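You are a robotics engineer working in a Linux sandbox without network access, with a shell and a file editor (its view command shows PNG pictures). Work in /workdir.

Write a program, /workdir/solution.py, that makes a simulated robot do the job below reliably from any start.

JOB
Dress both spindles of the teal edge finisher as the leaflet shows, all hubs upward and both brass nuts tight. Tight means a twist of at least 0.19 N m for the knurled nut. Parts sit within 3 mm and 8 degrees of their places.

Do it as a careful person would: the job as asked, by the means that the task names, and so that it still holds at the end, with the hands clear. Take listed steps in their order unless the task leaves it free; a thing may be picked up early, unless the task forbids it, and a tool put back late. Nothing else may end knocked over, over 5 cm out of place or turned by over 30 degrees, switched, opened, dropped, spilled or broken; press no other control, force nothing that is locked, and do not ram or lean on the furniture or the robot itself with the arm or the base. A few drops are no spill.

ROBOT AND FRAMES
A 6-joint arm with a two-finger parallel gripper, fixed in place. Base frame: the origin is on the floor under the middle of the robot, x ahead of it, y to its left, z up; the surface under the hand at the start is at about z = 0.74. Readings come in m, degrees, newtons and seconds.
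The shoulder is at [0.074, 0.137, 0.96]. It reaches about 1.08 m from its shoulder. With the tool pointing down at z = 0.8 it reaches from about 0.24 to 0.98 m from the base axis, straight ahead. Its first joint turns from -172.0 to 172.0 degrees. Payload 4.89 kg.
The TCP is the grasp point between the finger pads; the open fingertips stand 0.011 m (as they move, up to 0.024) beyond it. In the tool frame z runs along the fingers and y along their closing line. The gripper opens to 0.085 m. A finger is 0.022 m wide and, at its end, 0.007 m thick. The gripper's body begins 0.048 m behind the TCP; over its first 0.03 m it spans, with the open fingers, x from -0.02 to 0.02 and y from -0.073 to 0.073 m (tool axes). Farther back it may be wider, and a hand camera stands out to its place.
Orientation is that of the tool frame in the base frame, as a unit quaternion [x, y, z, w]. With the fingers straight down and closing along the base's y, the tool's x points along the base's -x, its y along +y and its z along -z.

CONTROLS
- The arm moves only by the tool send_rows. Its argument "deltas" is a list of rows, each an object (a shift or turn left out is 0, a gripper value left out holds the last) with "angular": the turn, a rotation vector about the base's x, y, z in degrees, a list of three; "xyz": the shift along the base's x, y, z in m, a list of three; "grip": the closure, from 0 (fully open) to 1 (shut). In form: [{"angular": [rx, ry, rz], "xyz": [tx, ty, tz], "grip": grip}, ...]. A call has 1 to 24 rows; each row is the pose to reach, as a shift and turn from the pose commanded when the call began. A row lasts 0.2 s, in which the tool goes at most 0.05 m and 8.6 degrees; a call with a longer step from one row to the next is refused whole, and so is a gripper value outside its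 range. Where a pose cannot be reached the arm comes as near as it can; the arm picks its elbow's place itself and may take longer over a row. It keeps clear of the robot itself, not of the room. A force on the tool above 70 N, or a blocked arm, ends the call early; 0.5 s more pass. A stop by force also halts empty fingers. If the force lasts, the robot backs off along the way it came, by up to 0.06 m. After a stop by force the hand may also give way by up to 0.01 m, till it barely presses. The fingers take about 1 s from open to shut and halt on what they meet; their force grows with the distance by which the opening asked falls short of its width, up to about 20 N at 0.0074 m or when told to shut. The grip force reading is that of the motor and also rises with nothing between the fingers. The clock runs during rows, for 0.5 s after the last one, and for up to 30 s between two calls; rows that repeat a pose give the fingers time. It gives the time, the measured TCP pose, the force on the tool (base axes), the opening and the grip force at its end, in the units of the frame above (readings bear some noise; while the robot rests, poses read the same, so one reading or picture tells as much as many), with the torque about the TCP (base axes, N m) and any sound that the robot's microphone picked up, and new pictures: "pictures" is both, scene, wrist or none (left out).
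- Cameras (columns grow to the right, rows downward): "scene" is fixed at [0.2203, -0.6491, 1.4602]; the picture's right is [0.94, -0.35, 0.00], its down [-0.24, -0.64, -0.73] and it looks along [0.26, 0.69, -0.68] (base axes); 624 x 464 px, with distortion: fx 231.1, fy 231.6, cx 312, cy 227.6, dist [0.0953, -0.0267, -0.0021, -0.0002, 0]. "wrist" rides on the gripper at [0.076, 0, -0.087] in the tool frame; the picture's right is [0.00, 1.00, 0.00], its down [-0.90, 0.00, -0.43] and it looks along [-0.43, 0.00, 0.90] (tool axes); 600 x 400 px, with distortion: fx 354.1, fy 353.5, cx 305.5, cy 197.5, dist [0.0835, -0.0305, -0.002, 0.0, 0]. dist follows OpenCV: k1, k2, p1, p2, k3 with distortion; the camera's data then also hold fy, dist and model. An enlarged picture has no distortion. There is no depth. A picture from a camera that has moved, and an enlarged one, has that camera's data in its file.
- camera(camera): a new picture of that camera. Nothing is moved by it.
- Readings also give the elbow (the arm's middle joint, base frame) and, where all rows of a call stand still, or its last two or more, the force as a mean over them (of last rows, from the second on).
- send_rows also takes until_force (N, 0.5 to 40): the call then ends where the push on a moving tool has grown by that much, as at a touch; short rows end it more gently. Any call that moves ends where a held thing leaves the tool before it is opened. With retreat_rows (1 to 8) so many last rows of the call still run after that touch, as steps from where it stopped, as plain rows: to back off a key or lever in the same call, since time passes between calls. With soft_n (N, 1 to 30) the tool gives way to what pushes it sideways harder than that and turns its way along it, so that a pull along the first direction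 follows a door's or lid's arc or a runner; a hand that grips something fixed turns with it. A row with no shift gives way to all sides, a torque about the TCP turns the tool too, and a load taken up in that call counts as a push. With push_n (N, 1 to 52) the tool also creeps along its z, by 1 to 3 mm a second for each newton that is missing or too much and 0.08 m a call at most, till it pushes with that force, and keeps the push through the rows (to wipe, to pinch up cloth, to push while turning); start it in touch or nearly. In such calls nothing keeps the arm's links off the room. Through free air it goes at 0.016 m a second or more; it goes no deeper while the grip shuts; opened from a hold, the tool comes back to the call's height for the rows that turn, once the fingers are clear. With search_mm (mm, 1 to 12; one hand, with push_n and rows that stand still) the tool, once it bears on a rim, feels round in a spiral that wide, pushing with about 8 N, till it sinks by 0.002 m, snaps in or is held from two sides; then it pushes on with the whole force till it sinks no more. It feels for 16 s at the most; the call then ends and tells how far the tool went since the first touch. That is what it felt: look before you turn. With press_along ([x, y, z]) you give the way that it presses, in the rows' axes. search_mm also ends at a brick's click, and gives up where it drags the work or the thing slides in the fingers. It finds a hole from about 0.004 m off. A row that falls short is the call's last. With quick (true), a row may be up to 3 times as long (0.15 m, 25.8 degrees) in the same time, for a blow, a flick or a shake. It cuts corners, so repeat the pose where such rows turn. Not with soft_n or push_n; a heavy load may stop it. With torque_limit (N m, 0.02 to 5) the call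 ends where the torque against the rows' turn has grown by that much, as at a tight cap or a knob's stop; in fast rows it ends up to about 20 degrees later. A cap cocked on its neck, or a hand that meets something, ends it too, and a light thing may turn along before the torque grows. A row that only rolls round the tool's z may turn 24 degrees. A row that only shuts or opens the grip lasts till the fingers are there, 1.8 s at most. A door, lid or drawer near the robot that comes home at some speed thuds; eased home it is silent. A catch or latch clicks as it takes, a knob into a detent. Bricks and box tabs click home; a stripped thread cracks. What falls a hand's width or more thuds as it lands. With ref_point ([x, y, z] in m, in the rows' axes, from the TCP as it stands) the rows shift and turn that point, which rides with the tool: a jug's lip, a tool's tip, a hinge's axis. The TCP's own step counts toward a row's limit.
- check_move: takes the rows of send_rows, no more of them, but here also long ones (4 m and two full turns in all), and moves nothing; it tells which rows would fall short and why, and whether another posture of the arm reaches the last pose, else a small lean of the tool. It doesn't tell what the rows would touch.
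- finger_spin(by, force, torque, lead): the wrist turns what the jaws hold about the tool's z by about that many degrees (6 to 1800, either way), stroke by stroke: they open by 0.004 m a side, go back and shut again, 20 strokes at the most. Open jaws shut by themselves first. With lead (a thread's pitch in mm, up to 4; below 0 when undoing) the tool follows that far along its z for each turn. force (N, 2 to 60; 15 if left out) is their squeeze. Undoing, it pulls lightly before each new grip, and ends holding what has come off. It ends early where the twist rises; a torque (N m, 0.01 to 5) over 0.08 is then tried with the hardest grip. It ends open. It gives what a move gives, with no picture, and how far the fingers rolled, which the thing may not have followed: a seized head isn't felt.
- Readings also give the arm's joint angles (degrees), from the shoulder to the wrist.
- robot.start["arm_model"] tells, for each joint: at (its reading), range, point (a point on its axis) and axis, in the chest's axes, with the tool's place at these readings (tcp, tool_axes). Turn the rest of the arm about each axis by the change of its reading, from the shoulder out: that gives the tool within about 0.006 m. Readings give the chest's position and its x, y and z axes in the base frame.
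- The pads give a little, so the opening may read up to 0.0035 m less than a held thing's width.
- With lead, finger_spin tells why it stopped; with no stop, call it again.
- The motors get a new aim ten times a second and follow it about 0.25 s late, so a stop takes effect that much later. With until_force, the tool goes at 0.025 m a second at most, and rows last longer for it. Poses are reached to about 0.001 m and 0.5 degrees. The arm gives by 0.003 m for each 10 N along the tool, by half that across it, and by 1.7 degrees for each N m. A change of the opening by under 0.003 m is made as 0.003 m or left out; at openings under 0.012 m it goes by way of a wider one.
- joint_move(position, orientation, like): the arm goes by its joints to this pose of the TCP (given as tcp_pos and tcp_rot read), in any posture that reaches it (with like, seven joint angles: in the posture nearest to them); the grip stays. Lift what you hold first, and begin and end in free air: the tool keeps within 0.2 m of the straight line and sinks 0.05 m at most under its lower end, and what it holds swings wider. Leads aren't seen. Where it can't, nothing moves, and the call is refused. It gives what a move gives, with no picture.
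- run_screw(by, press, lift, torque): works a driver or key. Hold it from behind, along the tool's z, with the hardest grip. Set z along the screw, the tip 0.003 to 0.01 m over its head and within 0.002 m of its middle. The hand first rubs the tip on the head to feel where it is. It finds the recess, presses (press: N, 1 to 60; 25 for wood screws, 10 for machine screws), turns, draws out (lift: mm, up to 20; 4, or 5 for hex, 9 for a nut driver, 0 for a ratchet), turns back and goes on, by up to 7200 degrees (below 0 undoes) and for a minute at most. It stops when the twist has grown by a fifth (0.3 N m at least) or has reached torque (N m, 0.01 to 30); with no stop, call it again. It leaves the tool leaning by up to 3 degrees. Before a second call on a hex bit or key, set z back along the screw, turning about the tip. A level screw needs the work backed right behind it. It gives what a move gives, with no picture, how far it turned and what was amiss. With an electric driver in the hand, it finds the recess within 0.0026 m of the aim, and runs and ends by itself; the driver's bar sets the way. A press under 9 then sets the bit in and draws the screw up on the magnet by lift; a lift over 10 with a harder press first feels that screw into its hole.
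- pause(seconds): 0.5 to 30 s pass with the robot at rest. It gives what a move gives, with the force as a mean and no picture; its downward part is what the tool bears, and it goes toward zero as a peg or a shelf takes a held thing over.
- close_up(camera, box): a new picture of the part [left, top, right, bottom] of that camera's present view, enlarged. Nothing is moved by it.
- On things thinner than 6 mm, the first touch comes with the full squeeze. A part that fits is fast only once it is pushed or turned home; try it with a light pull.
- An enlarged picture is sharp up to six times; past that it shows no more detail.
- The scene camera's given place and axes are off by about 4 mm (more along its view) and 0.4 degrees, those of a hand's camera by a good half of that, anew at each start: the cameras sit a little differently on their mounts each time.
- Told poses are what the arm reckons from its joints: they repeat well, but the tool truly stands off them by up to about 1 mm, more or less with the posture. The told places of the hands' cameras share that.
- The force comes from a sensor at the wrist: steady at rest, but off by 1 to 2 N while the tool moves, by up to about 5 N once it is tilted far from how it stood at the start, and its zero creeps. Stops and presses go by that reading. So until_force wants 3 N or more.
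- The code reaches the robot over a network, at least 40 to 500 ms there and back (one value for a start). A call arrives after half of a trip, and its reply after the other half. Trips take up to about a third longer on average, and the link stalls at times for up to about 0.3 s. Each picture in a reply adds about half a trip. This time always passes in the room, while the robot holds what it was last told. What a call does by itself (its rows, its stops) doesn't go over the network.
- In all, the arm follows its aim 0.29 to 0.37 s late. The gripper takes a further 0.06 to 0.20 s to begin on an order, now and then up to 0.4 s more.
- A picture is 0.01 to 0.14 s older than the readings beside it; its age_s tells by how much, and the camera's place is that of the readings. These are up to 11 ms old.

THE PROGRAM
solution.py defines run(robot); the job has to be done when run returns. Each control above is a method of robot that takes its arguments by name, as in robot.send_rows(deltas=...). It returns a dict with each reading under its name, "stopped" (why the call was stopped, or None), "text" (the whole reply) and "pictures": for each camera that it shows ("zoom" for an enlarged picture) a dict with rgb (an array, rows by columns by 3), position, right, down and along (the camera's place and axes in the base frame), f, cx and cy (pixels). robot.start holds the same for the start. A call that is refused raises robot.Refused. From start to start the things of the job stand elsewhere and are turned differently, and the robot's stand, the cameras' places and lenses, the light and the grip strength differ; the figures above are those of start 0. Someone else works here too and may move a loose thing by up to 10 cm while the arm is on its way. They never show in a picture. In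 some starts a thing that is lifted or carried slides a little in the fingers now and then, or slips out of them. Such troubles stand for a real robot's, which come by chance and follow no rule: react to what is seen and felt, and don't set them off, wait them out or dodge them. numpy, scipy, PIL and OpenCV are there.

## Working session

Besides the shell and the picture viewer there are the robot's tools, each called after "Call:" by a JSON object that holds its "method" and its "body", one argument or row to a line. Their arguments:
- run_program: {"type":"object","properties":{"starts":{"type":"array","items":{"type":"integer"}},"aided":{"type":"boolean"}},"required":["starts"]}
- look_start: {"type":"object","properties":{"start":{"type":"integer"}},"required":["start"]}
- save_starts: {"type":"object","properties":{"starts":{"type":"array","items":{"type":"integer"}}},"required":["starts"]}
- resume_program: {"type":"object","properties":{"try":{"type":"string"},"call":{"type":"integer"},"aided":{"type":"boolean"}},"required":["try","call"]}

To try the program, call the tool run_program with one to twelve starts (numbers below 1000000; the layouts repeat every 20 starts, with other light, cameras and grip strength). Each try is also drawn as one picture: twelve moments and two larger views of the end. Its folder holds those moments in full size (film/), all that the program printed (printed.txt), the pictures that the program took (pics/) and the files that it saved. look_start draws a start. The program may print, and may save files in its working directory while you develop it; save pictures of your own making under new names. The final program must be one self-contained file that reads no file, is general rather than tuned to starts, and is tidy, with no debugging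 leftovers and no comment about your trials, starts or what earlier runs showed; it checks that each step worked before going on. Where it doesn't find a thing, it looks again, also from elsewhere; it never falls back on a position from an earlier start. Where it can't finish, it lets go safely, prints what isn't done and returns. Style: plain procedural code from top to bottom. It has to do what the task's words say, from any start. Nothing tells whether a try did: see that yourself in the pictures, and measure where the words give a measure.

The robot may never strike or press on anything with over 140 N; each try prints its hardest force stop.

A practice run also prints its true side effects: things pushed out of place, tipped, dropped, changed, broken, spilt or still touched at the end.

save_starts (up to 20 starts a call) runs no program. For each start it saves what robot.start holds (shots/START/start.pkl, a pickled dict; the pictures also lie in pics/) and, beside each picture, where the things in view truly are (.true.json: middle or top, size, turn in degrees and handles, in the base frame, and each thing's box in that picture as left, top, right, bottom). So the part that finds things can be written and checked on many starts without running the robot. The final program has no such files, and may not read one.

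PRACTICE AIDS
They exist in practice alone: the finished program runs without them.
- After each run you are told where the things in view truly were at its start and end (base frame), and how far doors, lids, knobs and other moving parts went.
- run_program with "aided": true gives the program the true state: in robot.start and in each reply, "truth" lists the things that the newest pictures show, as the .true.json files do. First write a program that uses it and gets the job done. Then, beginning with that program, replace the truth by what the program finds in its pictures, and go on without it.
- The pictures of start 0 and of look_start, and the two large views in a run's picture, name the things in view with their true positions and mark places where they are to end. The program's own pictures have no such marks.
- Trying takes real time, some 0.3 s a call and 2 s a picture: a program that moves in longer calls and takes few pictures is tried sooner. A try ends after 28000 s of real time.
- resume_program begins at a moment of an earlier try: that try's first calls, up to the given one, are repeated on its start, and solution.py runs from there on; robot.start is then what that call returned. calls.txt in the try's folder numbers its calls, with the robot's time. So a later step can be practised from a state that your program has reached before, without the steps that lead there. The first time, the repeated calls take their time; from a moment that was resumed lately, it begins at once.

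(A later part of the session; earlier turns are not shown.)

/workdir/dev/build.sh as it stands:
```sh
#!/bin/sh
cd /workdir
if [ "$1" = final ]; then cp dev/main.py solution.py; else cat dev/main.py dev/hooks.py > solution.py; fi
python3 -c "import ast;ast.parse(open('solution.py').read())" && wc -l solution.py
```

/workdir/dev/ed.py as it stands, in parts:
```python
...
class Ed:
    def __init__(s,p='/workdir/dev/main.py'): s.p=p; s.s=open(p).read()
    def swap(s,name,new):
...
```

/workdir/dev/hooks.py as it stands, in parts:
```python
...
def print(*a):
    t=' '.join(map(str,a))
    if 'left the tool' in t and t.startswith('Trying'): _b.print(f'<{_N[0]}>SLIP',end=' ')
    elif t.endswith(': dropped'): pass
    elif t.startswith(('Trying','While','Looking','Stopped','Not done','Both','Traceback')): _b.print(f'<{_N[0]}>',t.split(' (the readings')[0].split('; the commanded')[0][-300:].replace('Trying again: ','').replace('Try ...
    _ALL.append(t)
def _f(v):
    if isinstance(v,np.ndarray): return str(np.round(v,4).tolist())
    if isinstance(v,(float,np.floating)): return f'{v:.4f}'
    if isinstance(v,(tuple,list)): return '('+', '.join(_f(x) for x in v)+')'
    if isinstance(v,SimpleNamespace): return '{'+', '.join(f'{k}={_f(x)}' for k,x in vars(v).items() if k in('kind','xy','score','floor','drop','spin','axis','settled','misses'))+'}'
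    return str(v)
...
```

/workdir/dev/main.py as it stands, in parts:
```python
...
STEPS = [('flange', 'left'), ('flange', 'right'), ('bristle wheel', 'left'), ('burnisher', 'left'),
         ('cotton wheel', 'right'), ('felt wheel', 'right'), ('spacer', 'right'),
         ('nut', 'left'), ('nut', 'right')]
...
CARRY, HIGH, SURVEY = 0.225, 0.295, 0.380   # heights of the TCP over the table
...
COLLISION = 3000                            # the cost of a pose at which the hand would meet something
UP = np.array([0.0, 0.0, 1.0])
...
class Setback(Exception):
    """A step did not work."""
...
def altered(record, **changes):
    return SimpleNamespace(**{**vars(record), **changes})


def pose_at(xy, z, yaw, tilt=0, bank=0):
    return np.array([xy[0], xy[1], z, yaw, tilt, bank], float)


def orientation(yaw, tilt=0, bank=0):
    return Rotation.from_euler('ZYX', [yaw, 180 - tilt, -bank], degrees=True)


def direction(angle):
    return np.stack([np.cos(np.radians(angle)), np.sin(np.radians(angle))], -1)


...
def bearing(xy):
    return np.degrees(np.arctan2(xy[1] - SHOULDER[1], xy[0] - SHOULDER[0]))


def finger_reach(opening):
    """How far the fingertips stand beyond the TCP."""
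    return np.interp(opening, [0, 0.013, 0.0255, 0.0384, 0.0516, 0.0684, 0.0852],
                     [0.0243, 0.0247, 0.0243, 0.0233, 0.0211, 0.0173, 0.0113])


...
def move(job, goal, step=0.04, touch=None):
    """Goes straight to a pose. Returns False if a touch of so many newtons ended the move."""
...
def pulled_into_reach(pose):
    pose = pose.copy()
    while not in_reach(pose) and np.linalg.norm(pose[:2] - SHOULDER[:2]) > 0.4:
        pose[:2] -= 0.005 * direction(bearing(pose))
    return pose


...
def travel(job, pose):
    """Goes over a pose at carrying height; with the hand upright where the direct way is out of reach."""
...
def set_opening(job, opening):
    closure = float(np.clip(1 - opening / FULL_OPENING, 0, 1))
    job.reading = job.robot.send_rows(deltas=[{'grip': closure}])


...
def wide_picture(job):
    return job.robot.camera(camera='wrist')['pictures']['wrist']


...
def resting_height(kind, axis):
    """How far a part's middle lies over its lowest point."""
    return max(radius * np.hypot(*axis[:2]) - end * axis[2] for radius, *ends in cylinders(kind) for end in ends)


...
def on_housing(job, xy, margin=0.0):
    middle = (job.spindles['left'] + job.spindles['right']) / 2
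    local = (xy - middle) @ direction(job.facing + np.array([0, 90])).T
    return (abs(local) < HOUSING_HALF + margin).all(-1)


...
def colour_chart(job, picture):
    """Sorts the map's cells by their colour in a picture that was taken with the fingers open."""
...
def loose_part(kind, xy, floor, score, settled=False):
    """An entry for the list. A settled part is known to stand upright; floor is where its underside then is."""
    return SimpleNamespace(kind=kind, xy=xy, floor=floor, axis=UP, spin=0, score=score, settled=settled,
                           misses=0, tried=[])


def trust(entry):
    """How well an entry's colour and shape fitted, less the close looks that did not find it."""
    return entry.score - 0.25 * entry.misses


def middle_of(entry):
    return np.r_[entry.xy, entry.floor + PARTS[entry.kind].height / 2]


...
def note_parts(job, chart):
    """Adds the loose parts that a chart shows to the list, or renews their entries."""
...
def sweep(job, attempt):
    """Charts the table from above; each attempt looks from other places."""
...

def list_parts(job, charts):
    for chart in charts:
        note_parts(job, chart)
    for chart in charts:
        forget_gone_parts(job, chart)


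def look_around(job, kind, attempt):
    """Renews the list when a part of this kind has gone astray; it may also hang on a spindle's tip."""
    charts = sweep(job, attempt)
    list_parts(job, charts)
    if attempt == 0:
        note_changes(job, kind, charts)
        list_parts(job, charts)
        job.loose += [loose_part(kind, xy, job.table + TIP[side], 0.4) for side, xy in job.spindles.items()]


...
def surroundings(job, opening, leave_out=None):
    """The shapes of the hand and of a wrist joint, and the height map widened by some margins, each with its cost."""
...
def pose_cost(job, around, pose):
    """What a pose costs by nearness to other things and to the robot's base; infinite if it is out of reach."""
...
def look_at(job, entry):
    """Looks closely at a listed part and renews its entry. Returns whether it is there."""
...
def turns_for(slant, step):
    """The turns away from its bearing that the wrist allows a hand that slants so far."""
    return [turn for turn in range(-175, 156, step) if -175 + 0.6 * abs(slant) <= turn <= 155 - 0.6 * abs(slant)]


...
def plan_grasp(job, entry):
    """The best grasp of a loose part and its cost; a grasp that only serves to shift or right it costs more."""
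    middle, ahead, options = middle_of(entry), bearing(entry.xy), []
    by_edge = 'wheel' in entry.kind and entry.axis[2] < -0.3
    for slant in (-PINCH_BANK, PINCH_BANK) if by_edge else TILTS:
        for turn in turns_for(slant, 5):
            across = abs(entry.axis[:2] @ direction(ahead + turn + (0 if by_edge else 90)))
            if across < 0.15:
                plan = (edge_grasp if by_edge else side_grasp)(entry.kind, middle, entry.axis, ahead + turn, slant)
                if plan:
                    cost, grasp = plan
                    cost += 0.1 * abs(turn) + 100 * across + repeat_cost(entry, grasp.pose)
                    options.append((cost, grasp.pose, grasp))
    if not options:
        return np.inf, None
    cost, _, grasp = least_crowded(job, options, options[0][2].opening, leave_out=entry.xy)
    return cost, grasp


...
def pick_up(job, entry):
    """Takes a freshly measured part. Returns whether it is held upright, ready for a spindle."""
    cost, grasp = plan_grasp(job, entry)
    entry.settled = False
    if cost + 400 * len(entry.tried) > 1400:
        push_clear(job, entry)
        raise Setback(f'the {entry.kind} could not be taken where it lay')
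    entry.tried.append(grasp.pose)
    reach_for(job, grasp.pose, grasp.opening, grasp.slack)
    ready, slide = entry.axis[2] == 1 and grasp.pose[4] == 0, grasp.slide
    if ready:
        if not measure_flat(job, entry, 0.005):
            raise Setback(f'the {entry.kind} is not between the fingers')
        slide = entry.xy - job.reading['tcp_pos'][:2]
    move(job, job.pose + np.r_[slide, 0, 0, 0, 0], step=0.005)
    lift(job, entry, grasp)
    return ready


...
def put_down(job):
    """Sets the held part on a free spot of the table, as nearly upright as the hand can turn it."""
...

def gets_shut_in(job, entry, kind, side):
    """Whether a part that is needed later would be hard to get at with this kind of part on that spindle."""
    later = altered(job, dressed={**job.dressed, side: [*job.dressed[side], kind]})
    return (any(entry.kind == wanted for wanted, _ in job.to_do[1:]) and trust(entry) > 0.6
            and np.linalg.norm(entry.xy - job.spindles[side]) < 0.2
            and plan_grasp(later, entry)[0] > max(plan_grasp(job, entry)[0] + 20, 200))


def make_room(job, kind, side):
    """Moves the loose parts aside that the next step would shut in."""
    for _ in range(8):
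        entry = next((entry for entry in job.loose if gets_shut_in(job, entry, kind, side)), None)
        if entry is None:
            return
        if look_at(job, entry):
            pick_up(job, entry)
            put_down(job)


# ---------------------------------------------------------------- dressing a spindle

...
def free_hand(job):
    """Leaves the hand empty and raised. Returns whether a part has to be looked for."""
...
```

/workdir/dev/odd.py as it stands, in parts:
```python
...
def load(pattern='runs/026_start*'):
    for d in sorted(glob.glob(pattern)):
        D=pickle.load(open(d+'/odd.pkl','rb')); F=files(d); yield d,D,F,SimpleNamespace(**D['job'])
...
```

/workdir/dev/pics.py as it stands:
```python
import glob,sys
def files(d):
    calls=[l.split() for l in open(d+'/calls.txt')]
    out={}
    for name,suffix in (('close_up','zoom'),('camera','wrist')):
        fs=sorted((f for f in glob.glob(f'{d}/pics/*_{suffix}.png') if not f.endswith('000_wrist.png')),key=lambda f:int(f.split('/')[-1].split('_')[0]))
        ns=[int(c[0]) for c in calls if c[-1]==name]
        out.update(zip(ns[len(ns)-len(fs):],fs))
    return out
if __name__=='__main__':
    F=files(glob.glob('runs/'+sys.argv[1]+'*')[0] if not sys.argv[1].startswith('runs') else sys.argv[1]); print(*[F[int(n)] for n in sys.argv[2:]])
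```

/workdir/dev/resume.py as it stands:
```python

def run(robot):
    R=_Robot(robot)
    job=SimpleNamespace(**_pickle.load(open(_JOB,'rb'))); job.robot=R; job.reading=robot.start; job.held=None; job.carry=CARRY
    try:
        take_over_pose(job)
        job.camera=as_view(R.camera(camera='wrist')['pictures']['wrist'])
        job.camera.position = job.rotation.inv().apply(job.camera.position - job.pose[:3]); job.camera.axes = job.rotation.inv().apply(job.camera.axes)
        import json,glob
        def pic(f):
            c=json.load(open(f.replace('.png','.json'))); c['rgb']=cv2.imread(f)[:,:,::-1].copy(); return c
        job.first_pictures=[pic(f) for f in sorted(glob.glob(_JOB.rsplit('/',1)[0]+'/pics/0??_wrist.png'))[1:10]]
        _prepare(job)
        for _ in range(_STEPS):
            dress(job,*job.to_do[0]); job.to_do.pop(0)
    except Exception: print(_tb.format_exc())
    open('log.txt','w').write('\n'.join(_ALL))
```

```bash
cd /workdir; cat > dev/t34.py <<'E'
import sys,pickle,glob,re,time
sys.path.insert(0,'dev')
from main import *
job=SimpleNamespace(**pickle.load(open('runs/049_start5207/job.pkl','rb'))); job.loose=[]
job.dressed={s:[k for k,p in STEPS[:8] if p==s] for s in ('left','right')}
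corners = [(x, y, finger_reach(0)) for x in (-0.011, 0.011) for y in (-0.007, 0.007)]
for xy in ((0.896,-0.09),(0.896,-0.125),(0.896,0.025),(0.896,0.0)):
    entry=loose_part('nut',np.array(xy),job.table,1.0); entry.axis=-UP; job.loose=[entry]
    radius, around, plans = 0.017, surroundings(job, 0, entry.xy), []
    level = middle_of(entry)[2] - min(resting_height(entry.kind, entry.axis) - 0.002, 0.012)
    t=time.time()
    for heading,length,out in product((90,-90),(0.035,),(0.008,)):
        way, target = direction(heading), entry.xy + [out,0]
        for tilt, bank in product((-45,-30,-20,-10,0, 10, 20,30,40, 53), (-60,-50,-40,-30,-15, 0,15, 30,40,50,60)):
            for turn in turns_for(tilt, 15):
                angles = bearing(entry.xy) + turn, tilt, bank
                tips = orientation(*angles).apply(corners)
                gap = 0.015 + 1.6 * max(-tips.mean(0)[:2] @ way, 0)
                start = np.r_[target - (radius + gap) * way - tips.mean(0)[:2], level - tips[:, 2].min(), angles]
                shift = np.r_[(length + gap - 0.01) * way, 0, 0, 0, 0]
                if pose_cost(job, around, start)>=COLLISION: continue
                crowding = max(pose_cost(job, around, start + share * shift) for share in np.linspace(0, 1, 4))
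                if crowding < COLLISION: plans.append((crowding,heading,tilt,bank,turn))
    print(xy,len(plans),round(time.time()-t),sorted(plans)[:24])
E
python3 dev/t34.py
```

```text
(0.896, -0.09) 2 1 [(np.float64(385.0), -90, -10, -15, 20), (np.float64(385.0), -90, 10, 15, -160)]
(0.896, -0.125) 0 1 []
(0.896, 0.025) 6 1 [(np.float64(85.0), -90, 0, -15, -175), (np.float64(85.0), -90, 0, -15, -160), (np.float64(85.0), 90, 0, -30, -175), (np.float64(85.0), 90, 0, -15, -175), (np.float64(385.0), -90, 10, -30, -25), (np.float64(385.0), 90, -10, -30, -160)]
(0.896, 0.0) 3 1 [(np.float64(85.0), -90, 0, -30, -175), (np.float64(85.0), -90, 0, -15, -175), (np.float64(85.0), 90, 0, -15, -175)]
```

```bash
cd /workdir; python3 - <<'E'
s=open('dev/main.py').read()
def swap(old,new):
    global s
    assert s.count(old)==1,old; s=s.replace(old,new)
a=s.index('def gets_shut_in'); b=s.index('# ---------------------------------------------------------------- dressing a spindle')
s=s[:a]+'''def gets_shut_in(job, entry):
    """Whether a part for a later step lies where the finisher, as dressed by then, makes it hard to get at."""
    turn = max(index for index, (kind, _) in enumerate(STEPS) if kind == entry.kind)
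    dressed = {side: [kind for kind, place in STEPS[:turn] if place == side] for side in job.spindles}
    return (STEPS[turn] in job.to_do[1:] and trust(entry) > 0.6 and on_housing(job, entry.xy, 0.08)
            and plan_grasp(altered(job, dressed=dressed, loose=[]), entry)[0] > 200)


def make_room(job):
    """Moves the loose parts aside that would get shut in."""
    for _ in range(8):
        entry = next((entry for entry in job.loose if gets_shut_in(job, entry)), None)
        if entry is None:
            return
        if look_at(job, entry):
            pick_up(job, entry)
            put_down(job)


'''+s[b:]
swap('make_room(job, kind, side)','make_room(job)')
open('dev/main.py','w').write(s)
E
cat > dev/t35.py <<'E'
import sys,pickle,glob,re,time
sys.path.insert(0,'dev')
from main import *
import main_v11 as old
last={}
for d in sorted(glob.glob('runs/*/job.pkl')):
    if int(d[5:8])>=39 and len(glob.glob(d[:-4]+'_*.pkl'))==9: last[int(re.search(r'start(\d+)',d)[1])%20]=d
for lay in sorted(last):
    d=last[lay][:-8]; out=[]; seen=set()
    for i,f in enumerate(sorted(glob.glob(d+'/job_*.pkl'),key=lambda f:int(re.search(r'job_(\d+)',f)[1]))):
        if i not in (0,3,5,7): continue
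        job=SimpleNamespace(**pickle.load(open(f,'rb')))
        for e in job.loose:
            key=(e.kind,*np.round(e.xy*30))
            if key not in seen and gets_shut_in(job,e):
                seen.add(key); out.append(f'step{i} {e.kind} {np.round(e.xy,3).tolist()} tr{trust(e):.2f} now{plan_grasp(job,e)[0]:.0f}')
    print(lay,d[5:],out,flush=True)
E
python3 dev/t35.py
```

```text
0 049_start5200 []
1 058_start10001 []
2 045_start6202 []
3 045_start6303 []
4 049_start5204 []
5 045_start6505 []
6 058_start10026 []
7 049_start5207 ['step0 nut [0.909, -0.078] tr0.90 now26']
8 045_start6808 []
9 045_start6909 []
10 045_start7010 []
11 045_start7111 []
13 058_start10053 []
15 040_start5015 []
16 040_start5016 []
17 049_start5217 []
18 058_start10078 []
19 040_start5019 ['step0 nut [0.918, -0.163] tr0.81 now17']
```

```bash
cd /workdir; sed -n '/^def fit_pose/,/^def with_edges/p;/^def colour_chart/,/^def round_patches/p' dev/main.py; cat > dev/t36.py <<'E'
import sys,pickle,glob,re,json
sys.path.insert(0,'dev')
from main import *
from pics import files
job=SimpleNamespace(**pickle.load(open('runs/049_start5207/job.pkl','rb'))); job.camera_error=np.zeros(6)
F=files('runs/059_start11147')
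def pic(f):
    c=json.load(open(f.replace('.png','.json'))); c['rgb']=cv2.imread(f)[:,:,::-1].copy(); return c
for n,k in ((244,5),(276,5),(278,5),(280,5),(283,5),(333,5),(335,5),(417,8),(426,8),(429,8)):
    job.loose=[]; job.to_do=STEPS[k:]; job.dressed={s:[a for a,p in STEPS[:k] if p==s] for s in ('left','right')}
    note_parts(job,colour_chart(job,pic(F[n])))
    print(n,[(e.kind,np.round(e.xy,3).tolist(),round(float(e.score),2)) for e in job.loose if e.kind=='nut'])
E
python3 dev/t36.py
```

```text
def fit_pose(views, kind, xy, floors):
    """Tries every lean on these floors near a place and refines the best. Returns match, middle and axis."""
    reach, guesses = max(0.024, 0.85 * PARTS[kind].radius), []
    places = np.r_[xy, 0] + np.mgrid[-reach:reach:0.002, -reach:reach:0.002, :1].reshape(3, -1).T
    for lean in range(0, 181, 10):
        for towards in np.linspace(0, 360, int(36 * np.sin(np.radians(lean))) + 1, endpoint=False):
            for floor in floors:
                middles = places + (floor + resting_height(kind, leaning(lean, towards))) * UP
                match = edge_match(views, kind, middles, leaning(lean, towards))
                guesses.append((match.max(), *middles[match.argmax()], lean, towards))

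    def misfit(pose):
        sunk = min(floors) + resting_height(kind, leaning(*pose[3:])) - pose[2]
        return 40 * max(sunk - 0.002, 0) - edge_match(views, kind, pose[None, :3], leaning(*pose[3:]))[0]

    steps = np.vstack([np.zeros(5), np.diag([0.002, 0.002, 0.003, 6, 10])])
    best = min((minimize(misfit, guess, method='Nelder-Mead',
                         options={'initial_simplex': guess + steps, 'xatol': 0.1, 'fatol': 0.001})
                for guess in np.array(sorted(guesses)[-15:])[:, 1:]), key=lambda fit: fit.fun)
    return -best.fun, best.x[:3], leaning(*best.x[3:])


def with_edges(view, point):
def colour_chart(job, picture):
    """Sorts the map's cells by their colour in a picture that was taken with the fingers open."""
    view, level = corrected(as_view(picture), job.camera_error), job.table + 0.015
    points = np.dstack([GRID, np.full(GRID.shape[:2], level)])
    local, pixels = (points - view.position) @ view.axes.T, project(view, points)
    seen = local[..., 2] > 0.7 * np.linalg.norm(local, axis=2)
    seen &= ((pixels > 1) & (pixels < np.array(view.rgb.shape[1::-1]) - 2)).all(2)
    seen &= (local[..., 1] < 0.14 * local[..., 2]) | (abs(local[..., 0]) < 0.3 * local[..., 2])
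    view.rgb = cv2.GaussianBlur(view.rgb, (0, 0), 0.8)
    red, green, blue = np.moveaxis(np.log(cv2.GaussianBlur(sample(view, points), (0, 0), 0.7) + 6), 2, 0)
    tone = np.dstack([(red + green + blue) / 3, red - green, blue - green])
    near = tone[seen & within_range(GRID)]  # the table is yellower than the leaflet and the wall
    tone -= np.median(near[abs(near[:, 2] - np.percentile(near[:, 2], 22, method='nearest')) < 0.03], 0)
    plain = (seen & (np.hypot(tone[..., 1], tone[..., 2]) < 0.05) & (abs(tone[..., 0]) < 0.6)).astype(np.float32)
    shade = cv2.GaussianBlur(np.dstack([tone * plain[..., None], plain]), (0, 0), 20)
    tone -= shade[..., :3] / (shade[..., 3:] + 0.002)
    costs = [((tone[..., 0] - light) / spread) ** 2 + ((tone[..., 1:] - np.float32(hue)) ** 2).sum(2) / tint ** 2
             + 2 * np.log(spread * tint * tint) for light, *hue, spread, tint in COLOURS.values()]
    nearest = np.argmin(costs, 0)
    masks = {name: seen & (nearest == index) for index, name in enumerate(COLOURS)}
    return SimpleNamespace(picture=picture, view=view, level=level, seen=seen, tone=tone, masks=masks)


def peaks(score, spacing):
    """The places and heights of a map's highest peaks."""
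    found = []
    while score.max() > 0.25 and len(found) < 16:
        xy = GRID[np.unravel_index(score.argmax(), score.shape)]
        found.append((xy, float(score.max())))
        score = score * (distance_from(xy) > spacing)
    return found


def round_patches(chart, colour, ground, inner, radius):
244 [('nut', [0.911, -0.078], 0.9)]
276 [('nut', [0.905, -0.063], 0.47), ('nut', [0.839, -0.065], 0.45)]
278 [('nut', [0.788, 0.148], 0.91), ('nut', [0.857, -0.168], 0.47), ('nut', [0.907, -0.139], 0.42)]
280 [('nut', [0.79, 0.147], 0.91)]
283 [('nut', [0.903, -0.119], 0.6)]
333 [('nut', [0.903, -0.063], 0.47), ('nut', [0.839, -0.067], 0.45)]
335 [('nut', [0.788, 0.148], 0.91), ('nut', [0.857, -0.166], 0.47), ('nut', [0.907, -0.139], 0.42)]
417 [('nut', [0.776, -0.141], 0.26)]
426 [('nut', [0.899, -0.119], 0.81)]
429 [('nut', [0.901, -0.118], 0.85)]
```

```bash
cd /workdir; python3 - <<'E'
s=open('dev/main.py').read()
def swap(old,new):
    global s
    assert s.count(old)==1,old; s=s.replace(old,new)
swap('''def list_parts(job, charts):''','''def look_behind(job):
    """After a sweep, charts the strip of table that the housing hides from the robot's side."""
    place = (job.spindles['left'] + job.spindles['right']) / 2 + 0.06 * direction(job.facing)
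    move(job, pulled_into_reach(pose_at(place, job.table + SURVEY, bearing(place) - 165)))
    return colour_chart(job, wide_picture(job))


def list_parts(job, charts):''')
swap('''    charts = sweep(job, attempt)
    list_parts(job, charts)
    if attempt == 0:''','''    charts = [*sweep(job, attempt), look_behind(job)]
    list_parts(job, charts)
    if attempt == 0:''')
open('dev/main.py','w').write(s)
stress='''

_mr=make_room; _DONE=[0]
def make_room(job):
    if not _DONE[0]:
        _DONE[0]=1
        mid=(job.spindles['left']+job.spindles['right'])/2
        entry=max((e for e in job.loose if e.kind=='nut' and trust(e)>0.6),key=lambda e:e.xy[0]-abs(e.xy[1]-mid[1]))
        for _ in range(3):
            try:
                look_at(job,entry); pick_up(job,entry); break
            except Setback as e:
                print('Trying stress:',e)
                if job.held: raise
                free_hand(job)
        p=pose_at(mid+[0.081,-0.02],job.table+0.065,0)
        travel(job,p); move(job,p,step=0.005,touch=5); set_opening(job,0.05)
        raise Setback('forced drop behind the housing')
    print('Looking: nuts',_f([e for e in job.loose if e.kind=='nut' and trust(e)>0.5]))
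    _mr(job)
    print('Looking: after',_f([(e.xy,trust(e)) for e in job.loose if e.kind=='nut' and trust(e)>0.5]))
_d2=dress
def dress(job,kind,side):
    _d2(job,kind,side); del job.to_do[1:]
'''
open('dev/stress_behind.py','w').write(stress)
open('solution.py','w').write(s+open('dev/hooks.py').read()+stress)
E
sed -n '/^def get_bearings/,/^# ---/p' dev/main.py
```

```text
def get_bearings(job):
    for attempt in range(3):
        try:
            charts = sweep(job, attempt)
            job.first_pictures = job.first_pictures or [chart.picture for chart in charts]
            for chart in charts:
                note_leaflet(job, chart)
            find_spindles(job, charts)
            list_parts(job, charts)
            for entry in job.loose:
                entry.settled = True
            surest = sorted(job.loose, key=trust)[-len(STEPS):]
            places = [*job.spindles.values(), *(entry.xy for entry in surest if trust(entry) > 0.7)]
            job.bounds = np.min(places, 0), np.max(places, 0)
            feel_table(job)
            calibrate(job, attempt)
            return
        except Setback as setback:
            print('Looking again:', setback)
    raise Setback('the finisher could not be located')


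# ---------------------------------------------------------------- picking up
```

Call:
{"method": "run_program", "body": {
  "starts": [12007,12019,12001,12000],
  "aided": true
}}

```text
start 12007: the program ran to its end; ended at 390 s after 159 calls; force stops 0; side effects: none; picture: runs/060_start12007/film.png
truly, at the start (base frame, m): steel flange middle [0.818, 0.384, 0.747], turned 138.0 degrees; bristle wheel middle [0.792, 0.26, 0.755], turned -33.0 degrees; grooved burnisher middle [0.643, 0.17, 0.754], turned 122.0 degrees; steel flange middle [0.653, 0.026, 0.747], turned 125.0 degrees; cotton wheel middle [0.957, -0.488, 0.754], turned 90.0 degrees; felt wheel middle [0.99, -0.177, 0.753], turned 34.0 degrees; spacer middle [0.734, -0.511, 0.746], turned 66.0 degrees; knurled nut middle [0.785, 0.146, 0.748], turned 171.0 degrees; knurled nut middle [0.909, -0.08, 0.748], turned -82.0 degrees
truly, at the end (base frame, m): steel flange middle [0.818, 0.384, 0.747], turned 138.0 degrees; bristle wheel middle [0.792, 0.26, 0.755], turned -33.0 degrees; grooved burnisher middle [0.643, 0.17, 0.754], turned 122.0 degrees; steel flange middle [0.817, 0.025, 0.809], turned 150.0 degrees; cotton wheel middle [0.957, -0.488, 0.754], turned 90.0 degrees; felt wheel middle [0.99, -0.177, 0.753], turned 34.0 degrees; spacer middle [0.734, -0.511, 0.746], turned 66.0 degrees; knurled nut middle [0.785, 0.146, 0.748], turned 171.0 degrees; knurled nut middle [0.647, -0.111, 0.748], turned 85.0 degrees; leaflet middle [1.04, 0.241, 0.873], turned -77.0 degrees
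<59> forced drop behind the housing
<88> Looking: nuts ({kind=nut, xy=[0.7864, 0.146], floor=0.7397, axis=[0.0, 0.0, 1.0], spin=0, score=0.9080, settled=True, misses=0}, {kind=nut, xy=[0.8996, -0.0643], floor=0.7397, axis=[0.0, 0.0, 1.0], spin=0, score=0.9330, settled=False, misses=0})
<103> the nut is not between the fingers
<109> Looking: nuts ({kind=nut, xy=[0.7864, 0.146], floor=0.7397, axis=[0.0, 0.0, 1.0], spin=0, score=0.9080, settled=True, misses=0}, {kind=nut, xy=[0.8997, -0.0651], floor=0.7397, axis=[0.0, 0.0, 1.0], spin=0, score=0.9330, settled=False, misses=0})
<135> Looking: after (([0.7864, 0.146], 0.9080), ([0.648, -0.112], 1.0000))
<159> Both spindles are dressed and both nuts are tight.

start 12019: the program ran to its end; ended at 570 s after 211 calls; force stops 0; side effects: none; picture: runs/060_start12019/film.png
truly, at the start (base frame, m): steel flange middle [0.945, -0.048, 0.747], turned 116.0 degrees; bristle wheel middle [0.737, 0.097, 0.755], turned -112.0 degrees; grooved burnisher middle [0.748, 0.219, 0.754], turned 43.0 degrees; steel flange middle [0.678, -0.16, 0.747], turned 53.0 degrees; cotton wheel middle [0.837, -0.378, 0.754], turned 98.0 degrees; felt wheel middle [0.695, -0.327, 0.753], turned -145.0 degrees; spacer middle [0.71, -0.463, 0.746], turned 121.0 degrees; knurled nut middle [0.774, 0.366, 0.748], turned -145.0 degrees; knurled nut middle [0.921, -0.164, 0.748], turned 125.0 degrees
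truly, at the end (base frame, m): steel flange middle [0.945, -0.048, 0.747], turned 116.0 degrees; bristle wheel middle [0.737, 0.097, 0.755], turned -112.0 degrees; grooved burnisher middle [0.748, 0.219, 0.754], turned 43.0 degrees; steel flange middle [0.817, -0.025, 0.809], turned 90.0 degrees; cotton wheel middle [0.837, -0.378, 0.754], turned 98.0 degrees; felt wheel middle [0.695, -0.327, 0.753], turned -145.0 degrees; spacer middle [0.71, -0.463, 0.746], turned 121.0 degrees; knurled nut middle [0.774, 0.366, 0.748], turned -145.0 degrees; knurled nut middle [0.894, -0.207, 0.748], turned -34.0 degrees; leaflet middle [1.057, 0.224, 0.873], turned -102.0 degrees
<57>SLIP <57>SLIP <87> Looking: nuts ({kind=nut, xy=[0.7735, 0.3653], floor=0.7401, axis=[0.0, 0.0, 1.0], spin=0, score=0.8898, settled=True, misses=0}, {kind=nut, xy=[0.9219, -0.1689], floor=0.7401, axis=[0.0, 0.0, 1.0], spin=0, score=0.9013, settled=False, misses=0})
<107>SLIP <136> Looking: nuts ({kind=nut, xy=[0.7735, 0.3653], floor=0.7401, axis=[0.0, 0.0, 1.0], spin=0, score=0.8898, settled=True, misses=0}, {kind=nut, xy=[0.8976, -0.1386], floor=0.7401, axis=[0.0, 0.0, 1.0], spin=0, score=0.9307, settled=False, misses=0})
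<152> the nut could not be taken where it lay
<159> Looking: nuts ({kind=nut, xy=[0.7735, 0.3653], floor=0.7401, axis=[0.0, 0.0, 1.0], spin=0, score=0.8898, settled=True, misses=0}, {kind=nut, xy=[0.8977, -0.2049], floor=0.7401, axis=[-0.0, -0.0, -1.0], spin=0, score=0.9307, settled=False, misses=0})
<168> the nut could not be taken where it lay
<173> Looking: nuts ({kind=nut, xy=[0.7735, 0.3653], floor=0.7401, axis=[0.0, 0.0, 1.0], spin=0, score=0.8898, settled=True, misses=0}, {kind=nut, xy=[0.8938, -0.2064], floor=0.7401, axis=[-0.0, -0.0, -1.0], spin=0, score=0.9307, settled=False, misses=1})
<182> the nut could not be taken where it lay
<187> Looking: nuts ({kind=nut, xy=[0.7735, 0.3653], floor=0.7401, axis=[0.0, 0.0, 1.0], spin=0, score=0.8898, settled=True, misses=0})
<187> Looking: after (([0.7735, 0.3653], 0.8898))
<211> Both spindles are dressed and both nuts are tight.

start 12001: the program ran to its end; ended at 227 s after 113 calls; force stops 0; side effects: none; picture: runs/060_start12001/film.png
truly, at the start (base frame, m): steel flange middle [0.544, 0.062, 0.747], turned 3.0 degrees; bristle wheel middle [0.694, 0.087, 0.755], turned -19.0 degrees; grooved burnisher middle [0.584, 0.305, 0.754], turned -106.0 degrees; steel flange middle [0.47, -0.588, 0.747], turned 153.0 degrees; cotton wheel middle [0.859, -0.47, 0.754], turned -92.0 degrees; felt wheel middle [0.382, -0.141, 0.753], turned 101.0 degrees; spacer middle [0.845, -0.329, 0.746], turned -21.0 degrees; knurled nut middle [0.362, 0.109, 0.748], turned -161.0 degrees; knurled nut middle [0.522, -0.5, 0.748], turned 139.0 degrees
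truly, at the end (base frame, m): steel flange middle [0.617, -0.075, 0.809], turned -30.0 degrees; bristle wheel middle [0.694, 0.087, 0.755], turned -19.0 degrees; grooved burnisher middle [0.584, 0.305, 0.754], turned -106.0 degrees; steel flange middle [0.47, -0.588, 0.747], turned 153.0 degrees; cotton wheel middle [0.859, -0.47, 0.754], turned -92.0 degrees; felt wheel middle [0.382, -0.141, 0.753], turned 101.0 degrees; spacer middle [0.845, -0.329, 0.746], turned -21.0 degrees; knurled nut middle [0.362, 0.109, 0.748], turned -161.0 degrees; knurled nut middle [0.702, -0.175, 0.748], turned -146.0 degrees
<59> forced drop behind the housing
<88> Looking: nuts ({kind=nut, xy=[0.3628, 0.1084], floor=0.7395, axis=[0.0, 0.0, 1.0], spin=0, score=0.8846, settled=True, misses=0}, {kind=nut, xy=[0.7034, -0.1763], floor=0.7395, axis=[0.0, 0.0, 1.0], spin=0, score=0.9357, settled=False, misses=0})
<88> Looking: after (([0.3628, 0.1084], 0.8846), ([0.7034, -0.1763], 0.9357))
<113> Both spindles are dressed and both nuts are tight.

start 12000: the program ran to its end; ended at 233 s after 113 calls; force stops 0; side effects: none; picture: runs/060_start12000/film.png
truly, at the start (base frame, m): steel flange middle [0.669, 0.329, 0.747], turned 99.0 degrees; bristle wheel middle [0.792, 0.291, 0.755], turned 97.0 degrees; grooved burnisher middle [0.508, 0.22, 0.754], turned -126.0 degrees; steel flange middle [0.862, 0.051, 0.747], turned 63.0 degrees; cotton wheel middle [0.509, -0.079, 0.754], turned 144.0 degrees; felt wheel middle [0.64, -0.257, 0.753], turned 19.0 degrees; spacer middle [0.839, -0.142, 0.746], turned -151.0 degrees; knurled nut middle [0.774, 0.468, 0.748], turned -72.0 degrees; knurled nut middle [0.57, 0.051, 0.748], turned 68.0 degrees
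truly, at the end (base frame, m): steel flange middle [0.717, 0.125, 0.809], turned 89.0 degrees; bristle wheel middle [0.792, 0.291, 0.755], turned 97.0 degrees; grooved burnisher middle [0.508, 0.22, 0.754], turned -126.0 degrees; steel flange middle [0.862, 0.051, 0.747], turned 63.0 degrees; cotton wheel middle [0.509, -0.079, 0.754], turned 144.0 degrees; felt wheel middle [0.64, -0.257, 0.753], turned 19.0 degrees; spacer middle [0.839, -0.142, 0.746], turned -151.0 degrees; knurled nut middle [0.774, 0.468, 0.748], turned -72.0 degrees; knurled nut middle [0.798, 0.03, 0.748], turned 63.0 degrees
<59> forced drop behind the housing
<88> Looking: nuts ({kind=nut, xy=[0.7735, 0.4685], floor=0.7398, axis=[0.0, 0.0, 1.0], spin=0, score=0.8889, settled=True, misses=0}, {kind=nut, xy=[0.7974, 0.0315], floor=0.7398, axis=[0.0, 0.0, 1.0], spin=0, score=0.9348, settled=False, misses=0})
<88> Looking: after (([0.7735, 0.4685], 0.8889), ([0.7974, 0.0315], 0.9348))
<113> Both spindles are dressed and both nuts are tight.
```

```bash
cd /workdir; cp dev/main_v11.py solution.py
```

```text
(no output)
```

```bash
cd /workdir; cp dev/main.py dev/main_tmp.py; python3 - <<'E'
s=open('dev/main.py').read()
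def swap(old,new):
    global s
    assert s.count(old)==1,old; s=s.replace(old,new)
swap('''                    options.append((cost, grasp.pose, grasp))
''','''                    options.append((cost, grasp.pose, grasp))
                    if slant == 0:  # close to a wall, the pads can take it off their middle
                        options += [(cost + 350, pose, grasp._replace(pose=pose)) for pose in (
                            grasp.pose + np.r_[aside * direction(ahead + turn), 0, 0, 0, 0] for aside in (-0.007, 0.007))]
''')
open('dev/main.py','w').write(s)
E
cat > dev/t37.py <<'E'
import sys,pickle,glob,re,time
sys.path.insert(0,'dev')
import main as new, main_tmp as old
from main import *
job=SimpleNamespace(**pickle.load(open(sys.argv[1],'rb'))); job.loose=[]
mid=(job.spindles['left']+job.spindles['right'])/2; print(mid)
ys=np.arange(-0.14,0.141,0.028); print('dy',np.round(ys,3).tolist())
for n in (0,8):
  job.dressed={s:[k for k,p in STEPS[:n] if p==s] for s in ('left','right')}
  for ax in (1,-1):
    for m in (old,new):
        row=[]
        for y in ys:
            e=loose_part('nut',mid+[0.0775,y],job.table,1.0); e.axis=ax*UP; job.loose=[e]
            row.append(m.plan_grasp(job,e)[0])
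        print(n,ax,m.__name__.ljust(8),' '.join(f'{c:5.0f}' for c in row),flush=True)
E
python3 dev/t37.py runs/060_start12019/job.pkl > dev/o1.txt & python3 dev/t37.py runs/060_start12000/job.pkl > dev/o2.txt; wait; cat dev/o1.txt dev/o2.txt
```

```text
[ 0.81631243 -0.10016222]
dy [-0.14, -0.112, -0.084, -0.056, -0.028, -0.0, 0.028, 0.056, 0.084, 0.112, 0.14]
0 1 main_tmp    10   402  3385  3385  3385  3385  3385  3385  3385   386    12
0 1 main        10   392   752   752   736  3385   736  3385   752   386    12
0 -1 main_tmp   510   902  3668  3668  3668  3668  3668  3668  3668   886   512
0 -1 main       510   892  1252  1252  1236  3668  1236  3668  1252   886   512
8 1 main_tmp  3385  3385  3385  3385  3385  3385  3385  3385  3385  3385    86
8 1 main       452  3385  3385  3385  3385  3385   736  3385  3385  3385    86
8 -1 main_tmp  3668  3668  3668  3668  3668  3668  3668  3668  3668  3668   586
8 -1 main       952  3668  3668  3668  3668  3668  1236  3668  3668  3668   586
[0.71736841 0.05030955]
dy [-0.14, -0.112, -0.084, -0.056, -0.028, -0.0, 0.028, 0.056, 0.084, 0.112, 0.14]
0 1 main_tmp    11   195   506   505   195   196   196   506   506   196    10
0 1 main        11   195   506   505   195   196   196   506   506   196    10
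0 -1 main_tmp   511   595   906   905   595   596   596   906   906   596   510
0 -1 main       511   595   906   905   595   596   596   906   906   596   510
8 1 main_tmp   120   506   506   505   195   196   196   506   506   506    26
8 1 main       120   506   506   505   195   196   196   506   506   452    26
8 -1 main_tmp   532   906   906   905   905   596   596   906   906   906   526
8 -1 main       532   906   906   905   905   596   596   906   906   906   526
```

```bash
cd /workdir; cp dev/main_tmp.py dev/main.py; python3 - <<'E'
s=open('dev/main.py').read()
def swap(old,new):
    global s
    assert s.count(old)==1,old; s=s.replace(old,new)
swap('''                    options.append((cost, grasp.pose, grasp))
''','''                    for aside in (0,) if slant else (0, -0.008, 0.008):  # off the pads' middle, to clear a wall
                        pose = grasp.pose + np.r_[aside * direction(ahead + turn), 0, 0, 0, 0]
                        options.append((cost + 400 * bool(aside), pose, grasp._replace(pose=pose)))
''')
swap('''    ready, slide = entry.axis[2] == 1 and grasp.pose[4] == 0, grasp.slide
''','''    centred = np.linalg.norm(grasp.pose[:2] - entry.xy) < 0.001
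    ready, slide = centred and entry.axis[2] == 1 and grasp.pose[4] == 0, grasp.slide
''')
open('dev/main.py','w').write(s)
E
ls runs/060_start12019/*.pkl; python3 dev/t37.py runs/060_start12019/job.pkl | grep -v main_tmp
(cat dev/main.py dev/hooks.py dev/resume.py; cat <<'E'
_JOB='/workdir/runs/060_start12019/job.pkl'; _STEPS=1
def _prepare(job):
    job.loose=[e for e in job.loose if not (e.kind=='nut' and e.xy[1]<0)]
    look_around(job,'flange',0)
E
) > solution.py; sed -n '134,138p;157,161p' runs/060_start12019/calls.txt
```

```text
runs/060_start12019/job.pkl
runs/060_start12019/job_42.pkl
[ 0.81631243 -0.10016222]
dy [-0.14, -0.112, -0.084, -0.056, -0.028, -0.0, 0.028, 0.056, 0.084, 0.112, 0.14]
0 1 main        10   402   502   502   786   786   486   802   802   386    12
0 -1 main       510   902  1002  1002  1286  1286   986  1302  1302   886   512
8 1 main       797  3385  3385  3385  3385   786   486  3385   802  3385    86
8 -1 main      1297  3668  3668  3668  3668  1286   986  3668  1302  3668   586
134 296.6 s send_rows
135 297.9 s send_rows
136 298.0 s camera
137 318.8 s send_rows
138 319.9 s send_rows
157 404.1 s send_rows
158 406.2 s send_rows
159 406.3 s close_up
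160 409.9 s send_rows
161 411.0 s send_rows
```

Call:
{"method": "resume_program", "body": {
  "try": "060_start12019",
  "call": 136,
  "aided": true
}}

```text
start 12019: the program ran to its end; ended at 470 s after 72 calls; force stops 0; side effects: none; picture: runs/061_start12019/film.png
truly, at the start (base frame, m): steel flange middle [0.945, -0.048, 0.747], turned 116.0 degrees; bristle wheel middle [0.737, 0.097, 0.755], turned -112.0 degrees; grooved burnisher middle [0.748, 0.219, 0.754], turned 43.0 degrees; steel flange middle [0.678, -0.16, 0.747], turned 53.0 degrees; cotton wheel middle [0.837, -0.378, 0.754], turned 98.0 degrees; felt wheel middle [0.695, -0.327, 0.753], turned -145.0 degrees; spacer middle [0.71, -0.463, 0.746], turned 121.0 degrees; knurled nut middle [0.774, 0.366, 0.748], turned -145.0 degrees; knurled nut middle [0.921, -0.164, 0.748], turned 125.0 degrees
truly, at the end (base frame, m): steel flange middle [0.945, -0.048, 0.747], turned 116.0 degrees; bristle wheel middle [0.737, 0.097, 0.755], turned -112.0 degrees; grooved burnisher middle [0.748, 0.219, 0.754], turned 43.0 degrees; steel flange middle [0.817, -0.025, 0.809], turned 90.0 degrees; cotton wheel middle [0.837, -0.378, 0.754], turned 98.0 degrees; felt wheel middle [0.695, -0.327, 0.753], turned -145.0 degrees; spacer middle [0.71, -0.463, 0.746], turned 121.0 degrees; knurled nut middle [0.774, 0.366, 0.748], turned -145.0 degrees; knurled nut middle [0.678, -0.05, 0.748], turned -32.0 degrees; leaflet middle [1.057, 0.224, 0.873], turned -102.0 degrees
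```

Call:
{"method": "resume_program", "body": {
  "try": "060_start12019",
  "call": 159,
  "aided": true
}}

```text
start 12019: the program ran to its end; ended at 636 s after 95 calls; force stops 0; side effects: none; picture: runs/062_start12019/film.png
truly, at the start (base frame, m): steel flange middle [0.945, -0.048, 0.747], turned 116.0 degrees; bristle wheel middle [0.737, 0.097, 0.755], turned -112.0 degrees; grooved burnisher middle [0.748, 0.219, 0.754], turned 43.0 degrees; steel flange middle [0.678, -0.16, 0.747], turned 53.0 degrees; cotton wheel middle [0.837, -0.378, 0.754], turned 98.0 degrees; felt wheel middle [0.695, -0.327, 0.753], turned -145.0 degrees; spacer middle [0.71, -0.463, 0.746], turned 121.0 degrees; knurled nut middle [0.774, 0.366, 0.748], turned -145.0 degrees; knurled nut middle [0.921, -0.164, 0.748], turned 125.0 degrees
truly, at the end (base frame, m): steel flange middle [0.945, -0.048, 0.747], turned 116.0 degrees; bristle wheel middle [0.737, 0.097, 0.755], turned -112.0 degrees; grooved burnisher middle [0.748, 0.219, 0.754], turned 43.0 degrees; steel flange middle [0.817, -0.025, 0.809], turned 91.0 degrees; cotton wheel middle [0.837, -0.378, 0.754], turned 98.0 degrees; felt wheel middle [0.695, -0.327, 0.753], turned -145.0 degrees; spacer middle [0.71, -0.463, 0.746], turned 121.0 degrees; knurled nut middle [0.774, 0.366, 0.748], turned -145.0 degrees; knurled nut middle [0.681, -0.051, 0.748], turned 136.0 degrees; leaflet middle [1.057, 0.224, 0.873], turned -102.0 degrees
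<44>SLIP
```

```bash
cd /workdir; cp dev/main_v11.py solution.py; for d in runs/061_* runs/062_*; do echo == $d; grep -E "plan_grasp|measure_fallen|free_spots|Trying" $d/log.txt | cut -c1-170 | grep -v "(0.0000, (\[" | tail -14; done
```

```text
== runs/061_start12019
  [25] plan_grasp () -> (111.5000, ([0.9385, -0.0496, 0.7713, 11.845, 10.0, 0.0], 0.0280, 0.0400, 0.0035, [0.0, 0.0], (10.0000, 0), True))
  [25] plan_grasp () -> (3385.0000, ([0.8976, -0.1385, 0.7667, -9.3919, 0.0, 0.0], 0.0340, 0.0460, 0.0080, [0.0, 0.0], (0.0000, 0), True))
  [35] measure_fallen () -> True
  [35] plan_grasp () -> (926.0000, ([0.9057, -0.1396, 0.7657, 0.5338, 0.0, 0.0], 0.0340, 0.0460, 0.0040, [0.0, 0.0], (0, 0), False))
  [43] free_spots () -> ([0.678, -0.05], [0.84, 0.176], [0.678, 0.312], [0.806, 0.288])
  [49] plan_grasp () -> (111.5000, ([0.9409, -0.0497, 0.7713, 11.844, 10.0, 0.0], 0.0280, 0.0400, 0.0035, [0.0, 0.0], (10.0000, 0), True))
== runs/062_start12019
  [24] plan_grasp () -> (111.5000, ([0.9385, -0.0495, 0.7713, 11.8459, 10.0, 0.0], 0.0280, 0.0400, 0.0035, [0.0, 0.0], (10.0000, 0), True))
  [24] plan_grasp () -> (3385.0000, ([0.8936, -0.2033, 0.7667, -13.7036, 0.0, 0.0], 0.0340, 0.0460, 0.0080, [0.0, 0.0], (0.0000, 0), True))
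  [33] measure_fallen () -> True
  [33] plan_grasp () -> (942.0000, ([0.9017, -0.2069, 0.7657, -183.9037, 0.0, 0.0], 0.0340, 0.0460, 0.0040, [0.0, 0.0], (0, 0), False))
  [42] free_spots () -> ([0.678, -0.05], [0.84, 0.176], [0.678, 0.312], [0.806, 0.288])
Trying again: stopped in row 3: the held thing left the tool; the commanded pose is now the measured one
  [72] plan_grasp () -> (111.5000, ([0.9385, -0.0496, 0.7713, 11.8442, 10.0, 0.0], 0.0280, 0.0400, 0.0035, [0.0, 0.0], (10.0000, 0), True))
```

```bash
cd /workdir; sh dev/build.sh final; cp dev/main.py dev/main_v12.py; diff dev/main_v11.py solution.py; awk 'length>120' solution.py | wc -l; grep -nE "open\(|pickle|truth|import os|_N\b" solution.py; python3 - <<'E'
import ast,re
s=open('solution.py').read(); t=ast.parse(s)
names=[n.name for n in t.body if isinstance(n,(ast.FunctionDef,ast.ClassDef))]+[x.id for n in t.body if isinstance(n,ast.Assign) for g in n.targets for x in ast.walk(g) if isinstance(x,ast.Name)]
print('unused',[n for n in names if len(re.findall(r'\b'+n+r'\b',s))<2 and n!='run'])
for f in t.body:
    if isinstance(f,ast.FunctionDef):
        used={x.id for x in ast.walk(f) if isinstance(x,ast.Name) and isinstance(x.ctx,ast.Load)}
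        bad=[a.arg for a in f.args.args if a.arg not in used]+[x.id for x in ast.walk(f) if isinstance(x,ast.Name) and isinstance(x.ctx,ast.Store) and x.id not in used and x.id!='_']
        if bad: print(f.name,bad)
E
```

```text
1262 solution.py
618a619,625
> def look_behind(job):
>     """After a sweep, charts the strip of table that the housing hides from the robot's side."""
>     place = (job.spindles['left'] + job.spindles['right']) / 2 + 0.06 * direction(job.facing)
>     move(job, pulled_into_reach(pose_at(place, job.table + SURVEY, bearing(place) - 165)))
>     return colour_chart(job, wide_picture(job))
> 
> 
628c635
<     charts = sweep(job, attempt)
---
>     charts = [*sweep(job, attempt), look_behind(job)]
945c952,954
<                     options.append((cost, grasp.pose, grasp))
---
>                     for aside in (0,) if slant else (0, -0.008, 0.008):  # off the pads' middle, to clear a wall
>                         pose = grasp.pose + np.r_[aside * direction(ahead + turn), 0, 0, 0, 0]
>                         options.append((cost + 400 * bool(aside), pose, grasp._replace(pose=pose)))
1032c1041,1042
<     ready, slide = entry.axis[2] == 1 and grasp.pose[4] == 0, grasp.slide
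---
>     centred = np.linalg.norm(grasp.pose[:2] - entry.xy) < 0.001
>     ready, slide = centred and entry.axis[2] == 1 and grasp.pose[4] == 0, grasp.slide
1077,1082c1087,1092
< def gets_shut_in(job, entry, kind, side):
<     """Whether a part that is needed later would be hard to get at with this kind of part on that spindle."""
<     later = altered(job, dressed={**job.dressed, side: [*job.dressed[side], kind]})
<     return (any(entry.kind == wanted for wanted, _ in job.to_do[1:]) and trust(entry) > 0.6
<             and np.linalg.norm(entry.xy - job.spindles[side]) < 0.2
<             and plan_grasp(later, entry)[0] > max(plan_grasp(job, entry)[0] + 20, 200))
---
> def gets_shut_in(job, entry):
>     """Whether a part for a later step lies where the finisher, as dressed by then, makes it hard to get at."""
>     turn = max(index for index, (kind, _) in enumerate(STEPS) if kind == entry.kind)
>     dressed = {side: [kind for kind, place in STEPS[:turn] if place == side] for side in job.spindles}
>     return (STEPS[turn] in job.to_do[1:] and trust(entry) > 0.6 and on_housing(job, entry.xy, 0.08)
>             and plan_grasp(altered(job, dressed=dressed, loose=[]), entry)[0] > 200)
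1085,1086c1095,1096
< def make_room(job, kind, side):
<     """Moves the loose parts aside that the next step would shut in."""
---
> def make_room(job):
>     """Moves the loose parts aside that would get shut in."""
1088c1098
<         entry = next((entry for entry in job.loose if gets_shut_in(job, entry, kind, side)), None)
---
>         entry = next((entry for entry in job.loose if gets_shut_in(job, entry)), None)
1207c1217
<                 make_room(job, kind, side)
---
>                 make_room(job)
0
unused []
```

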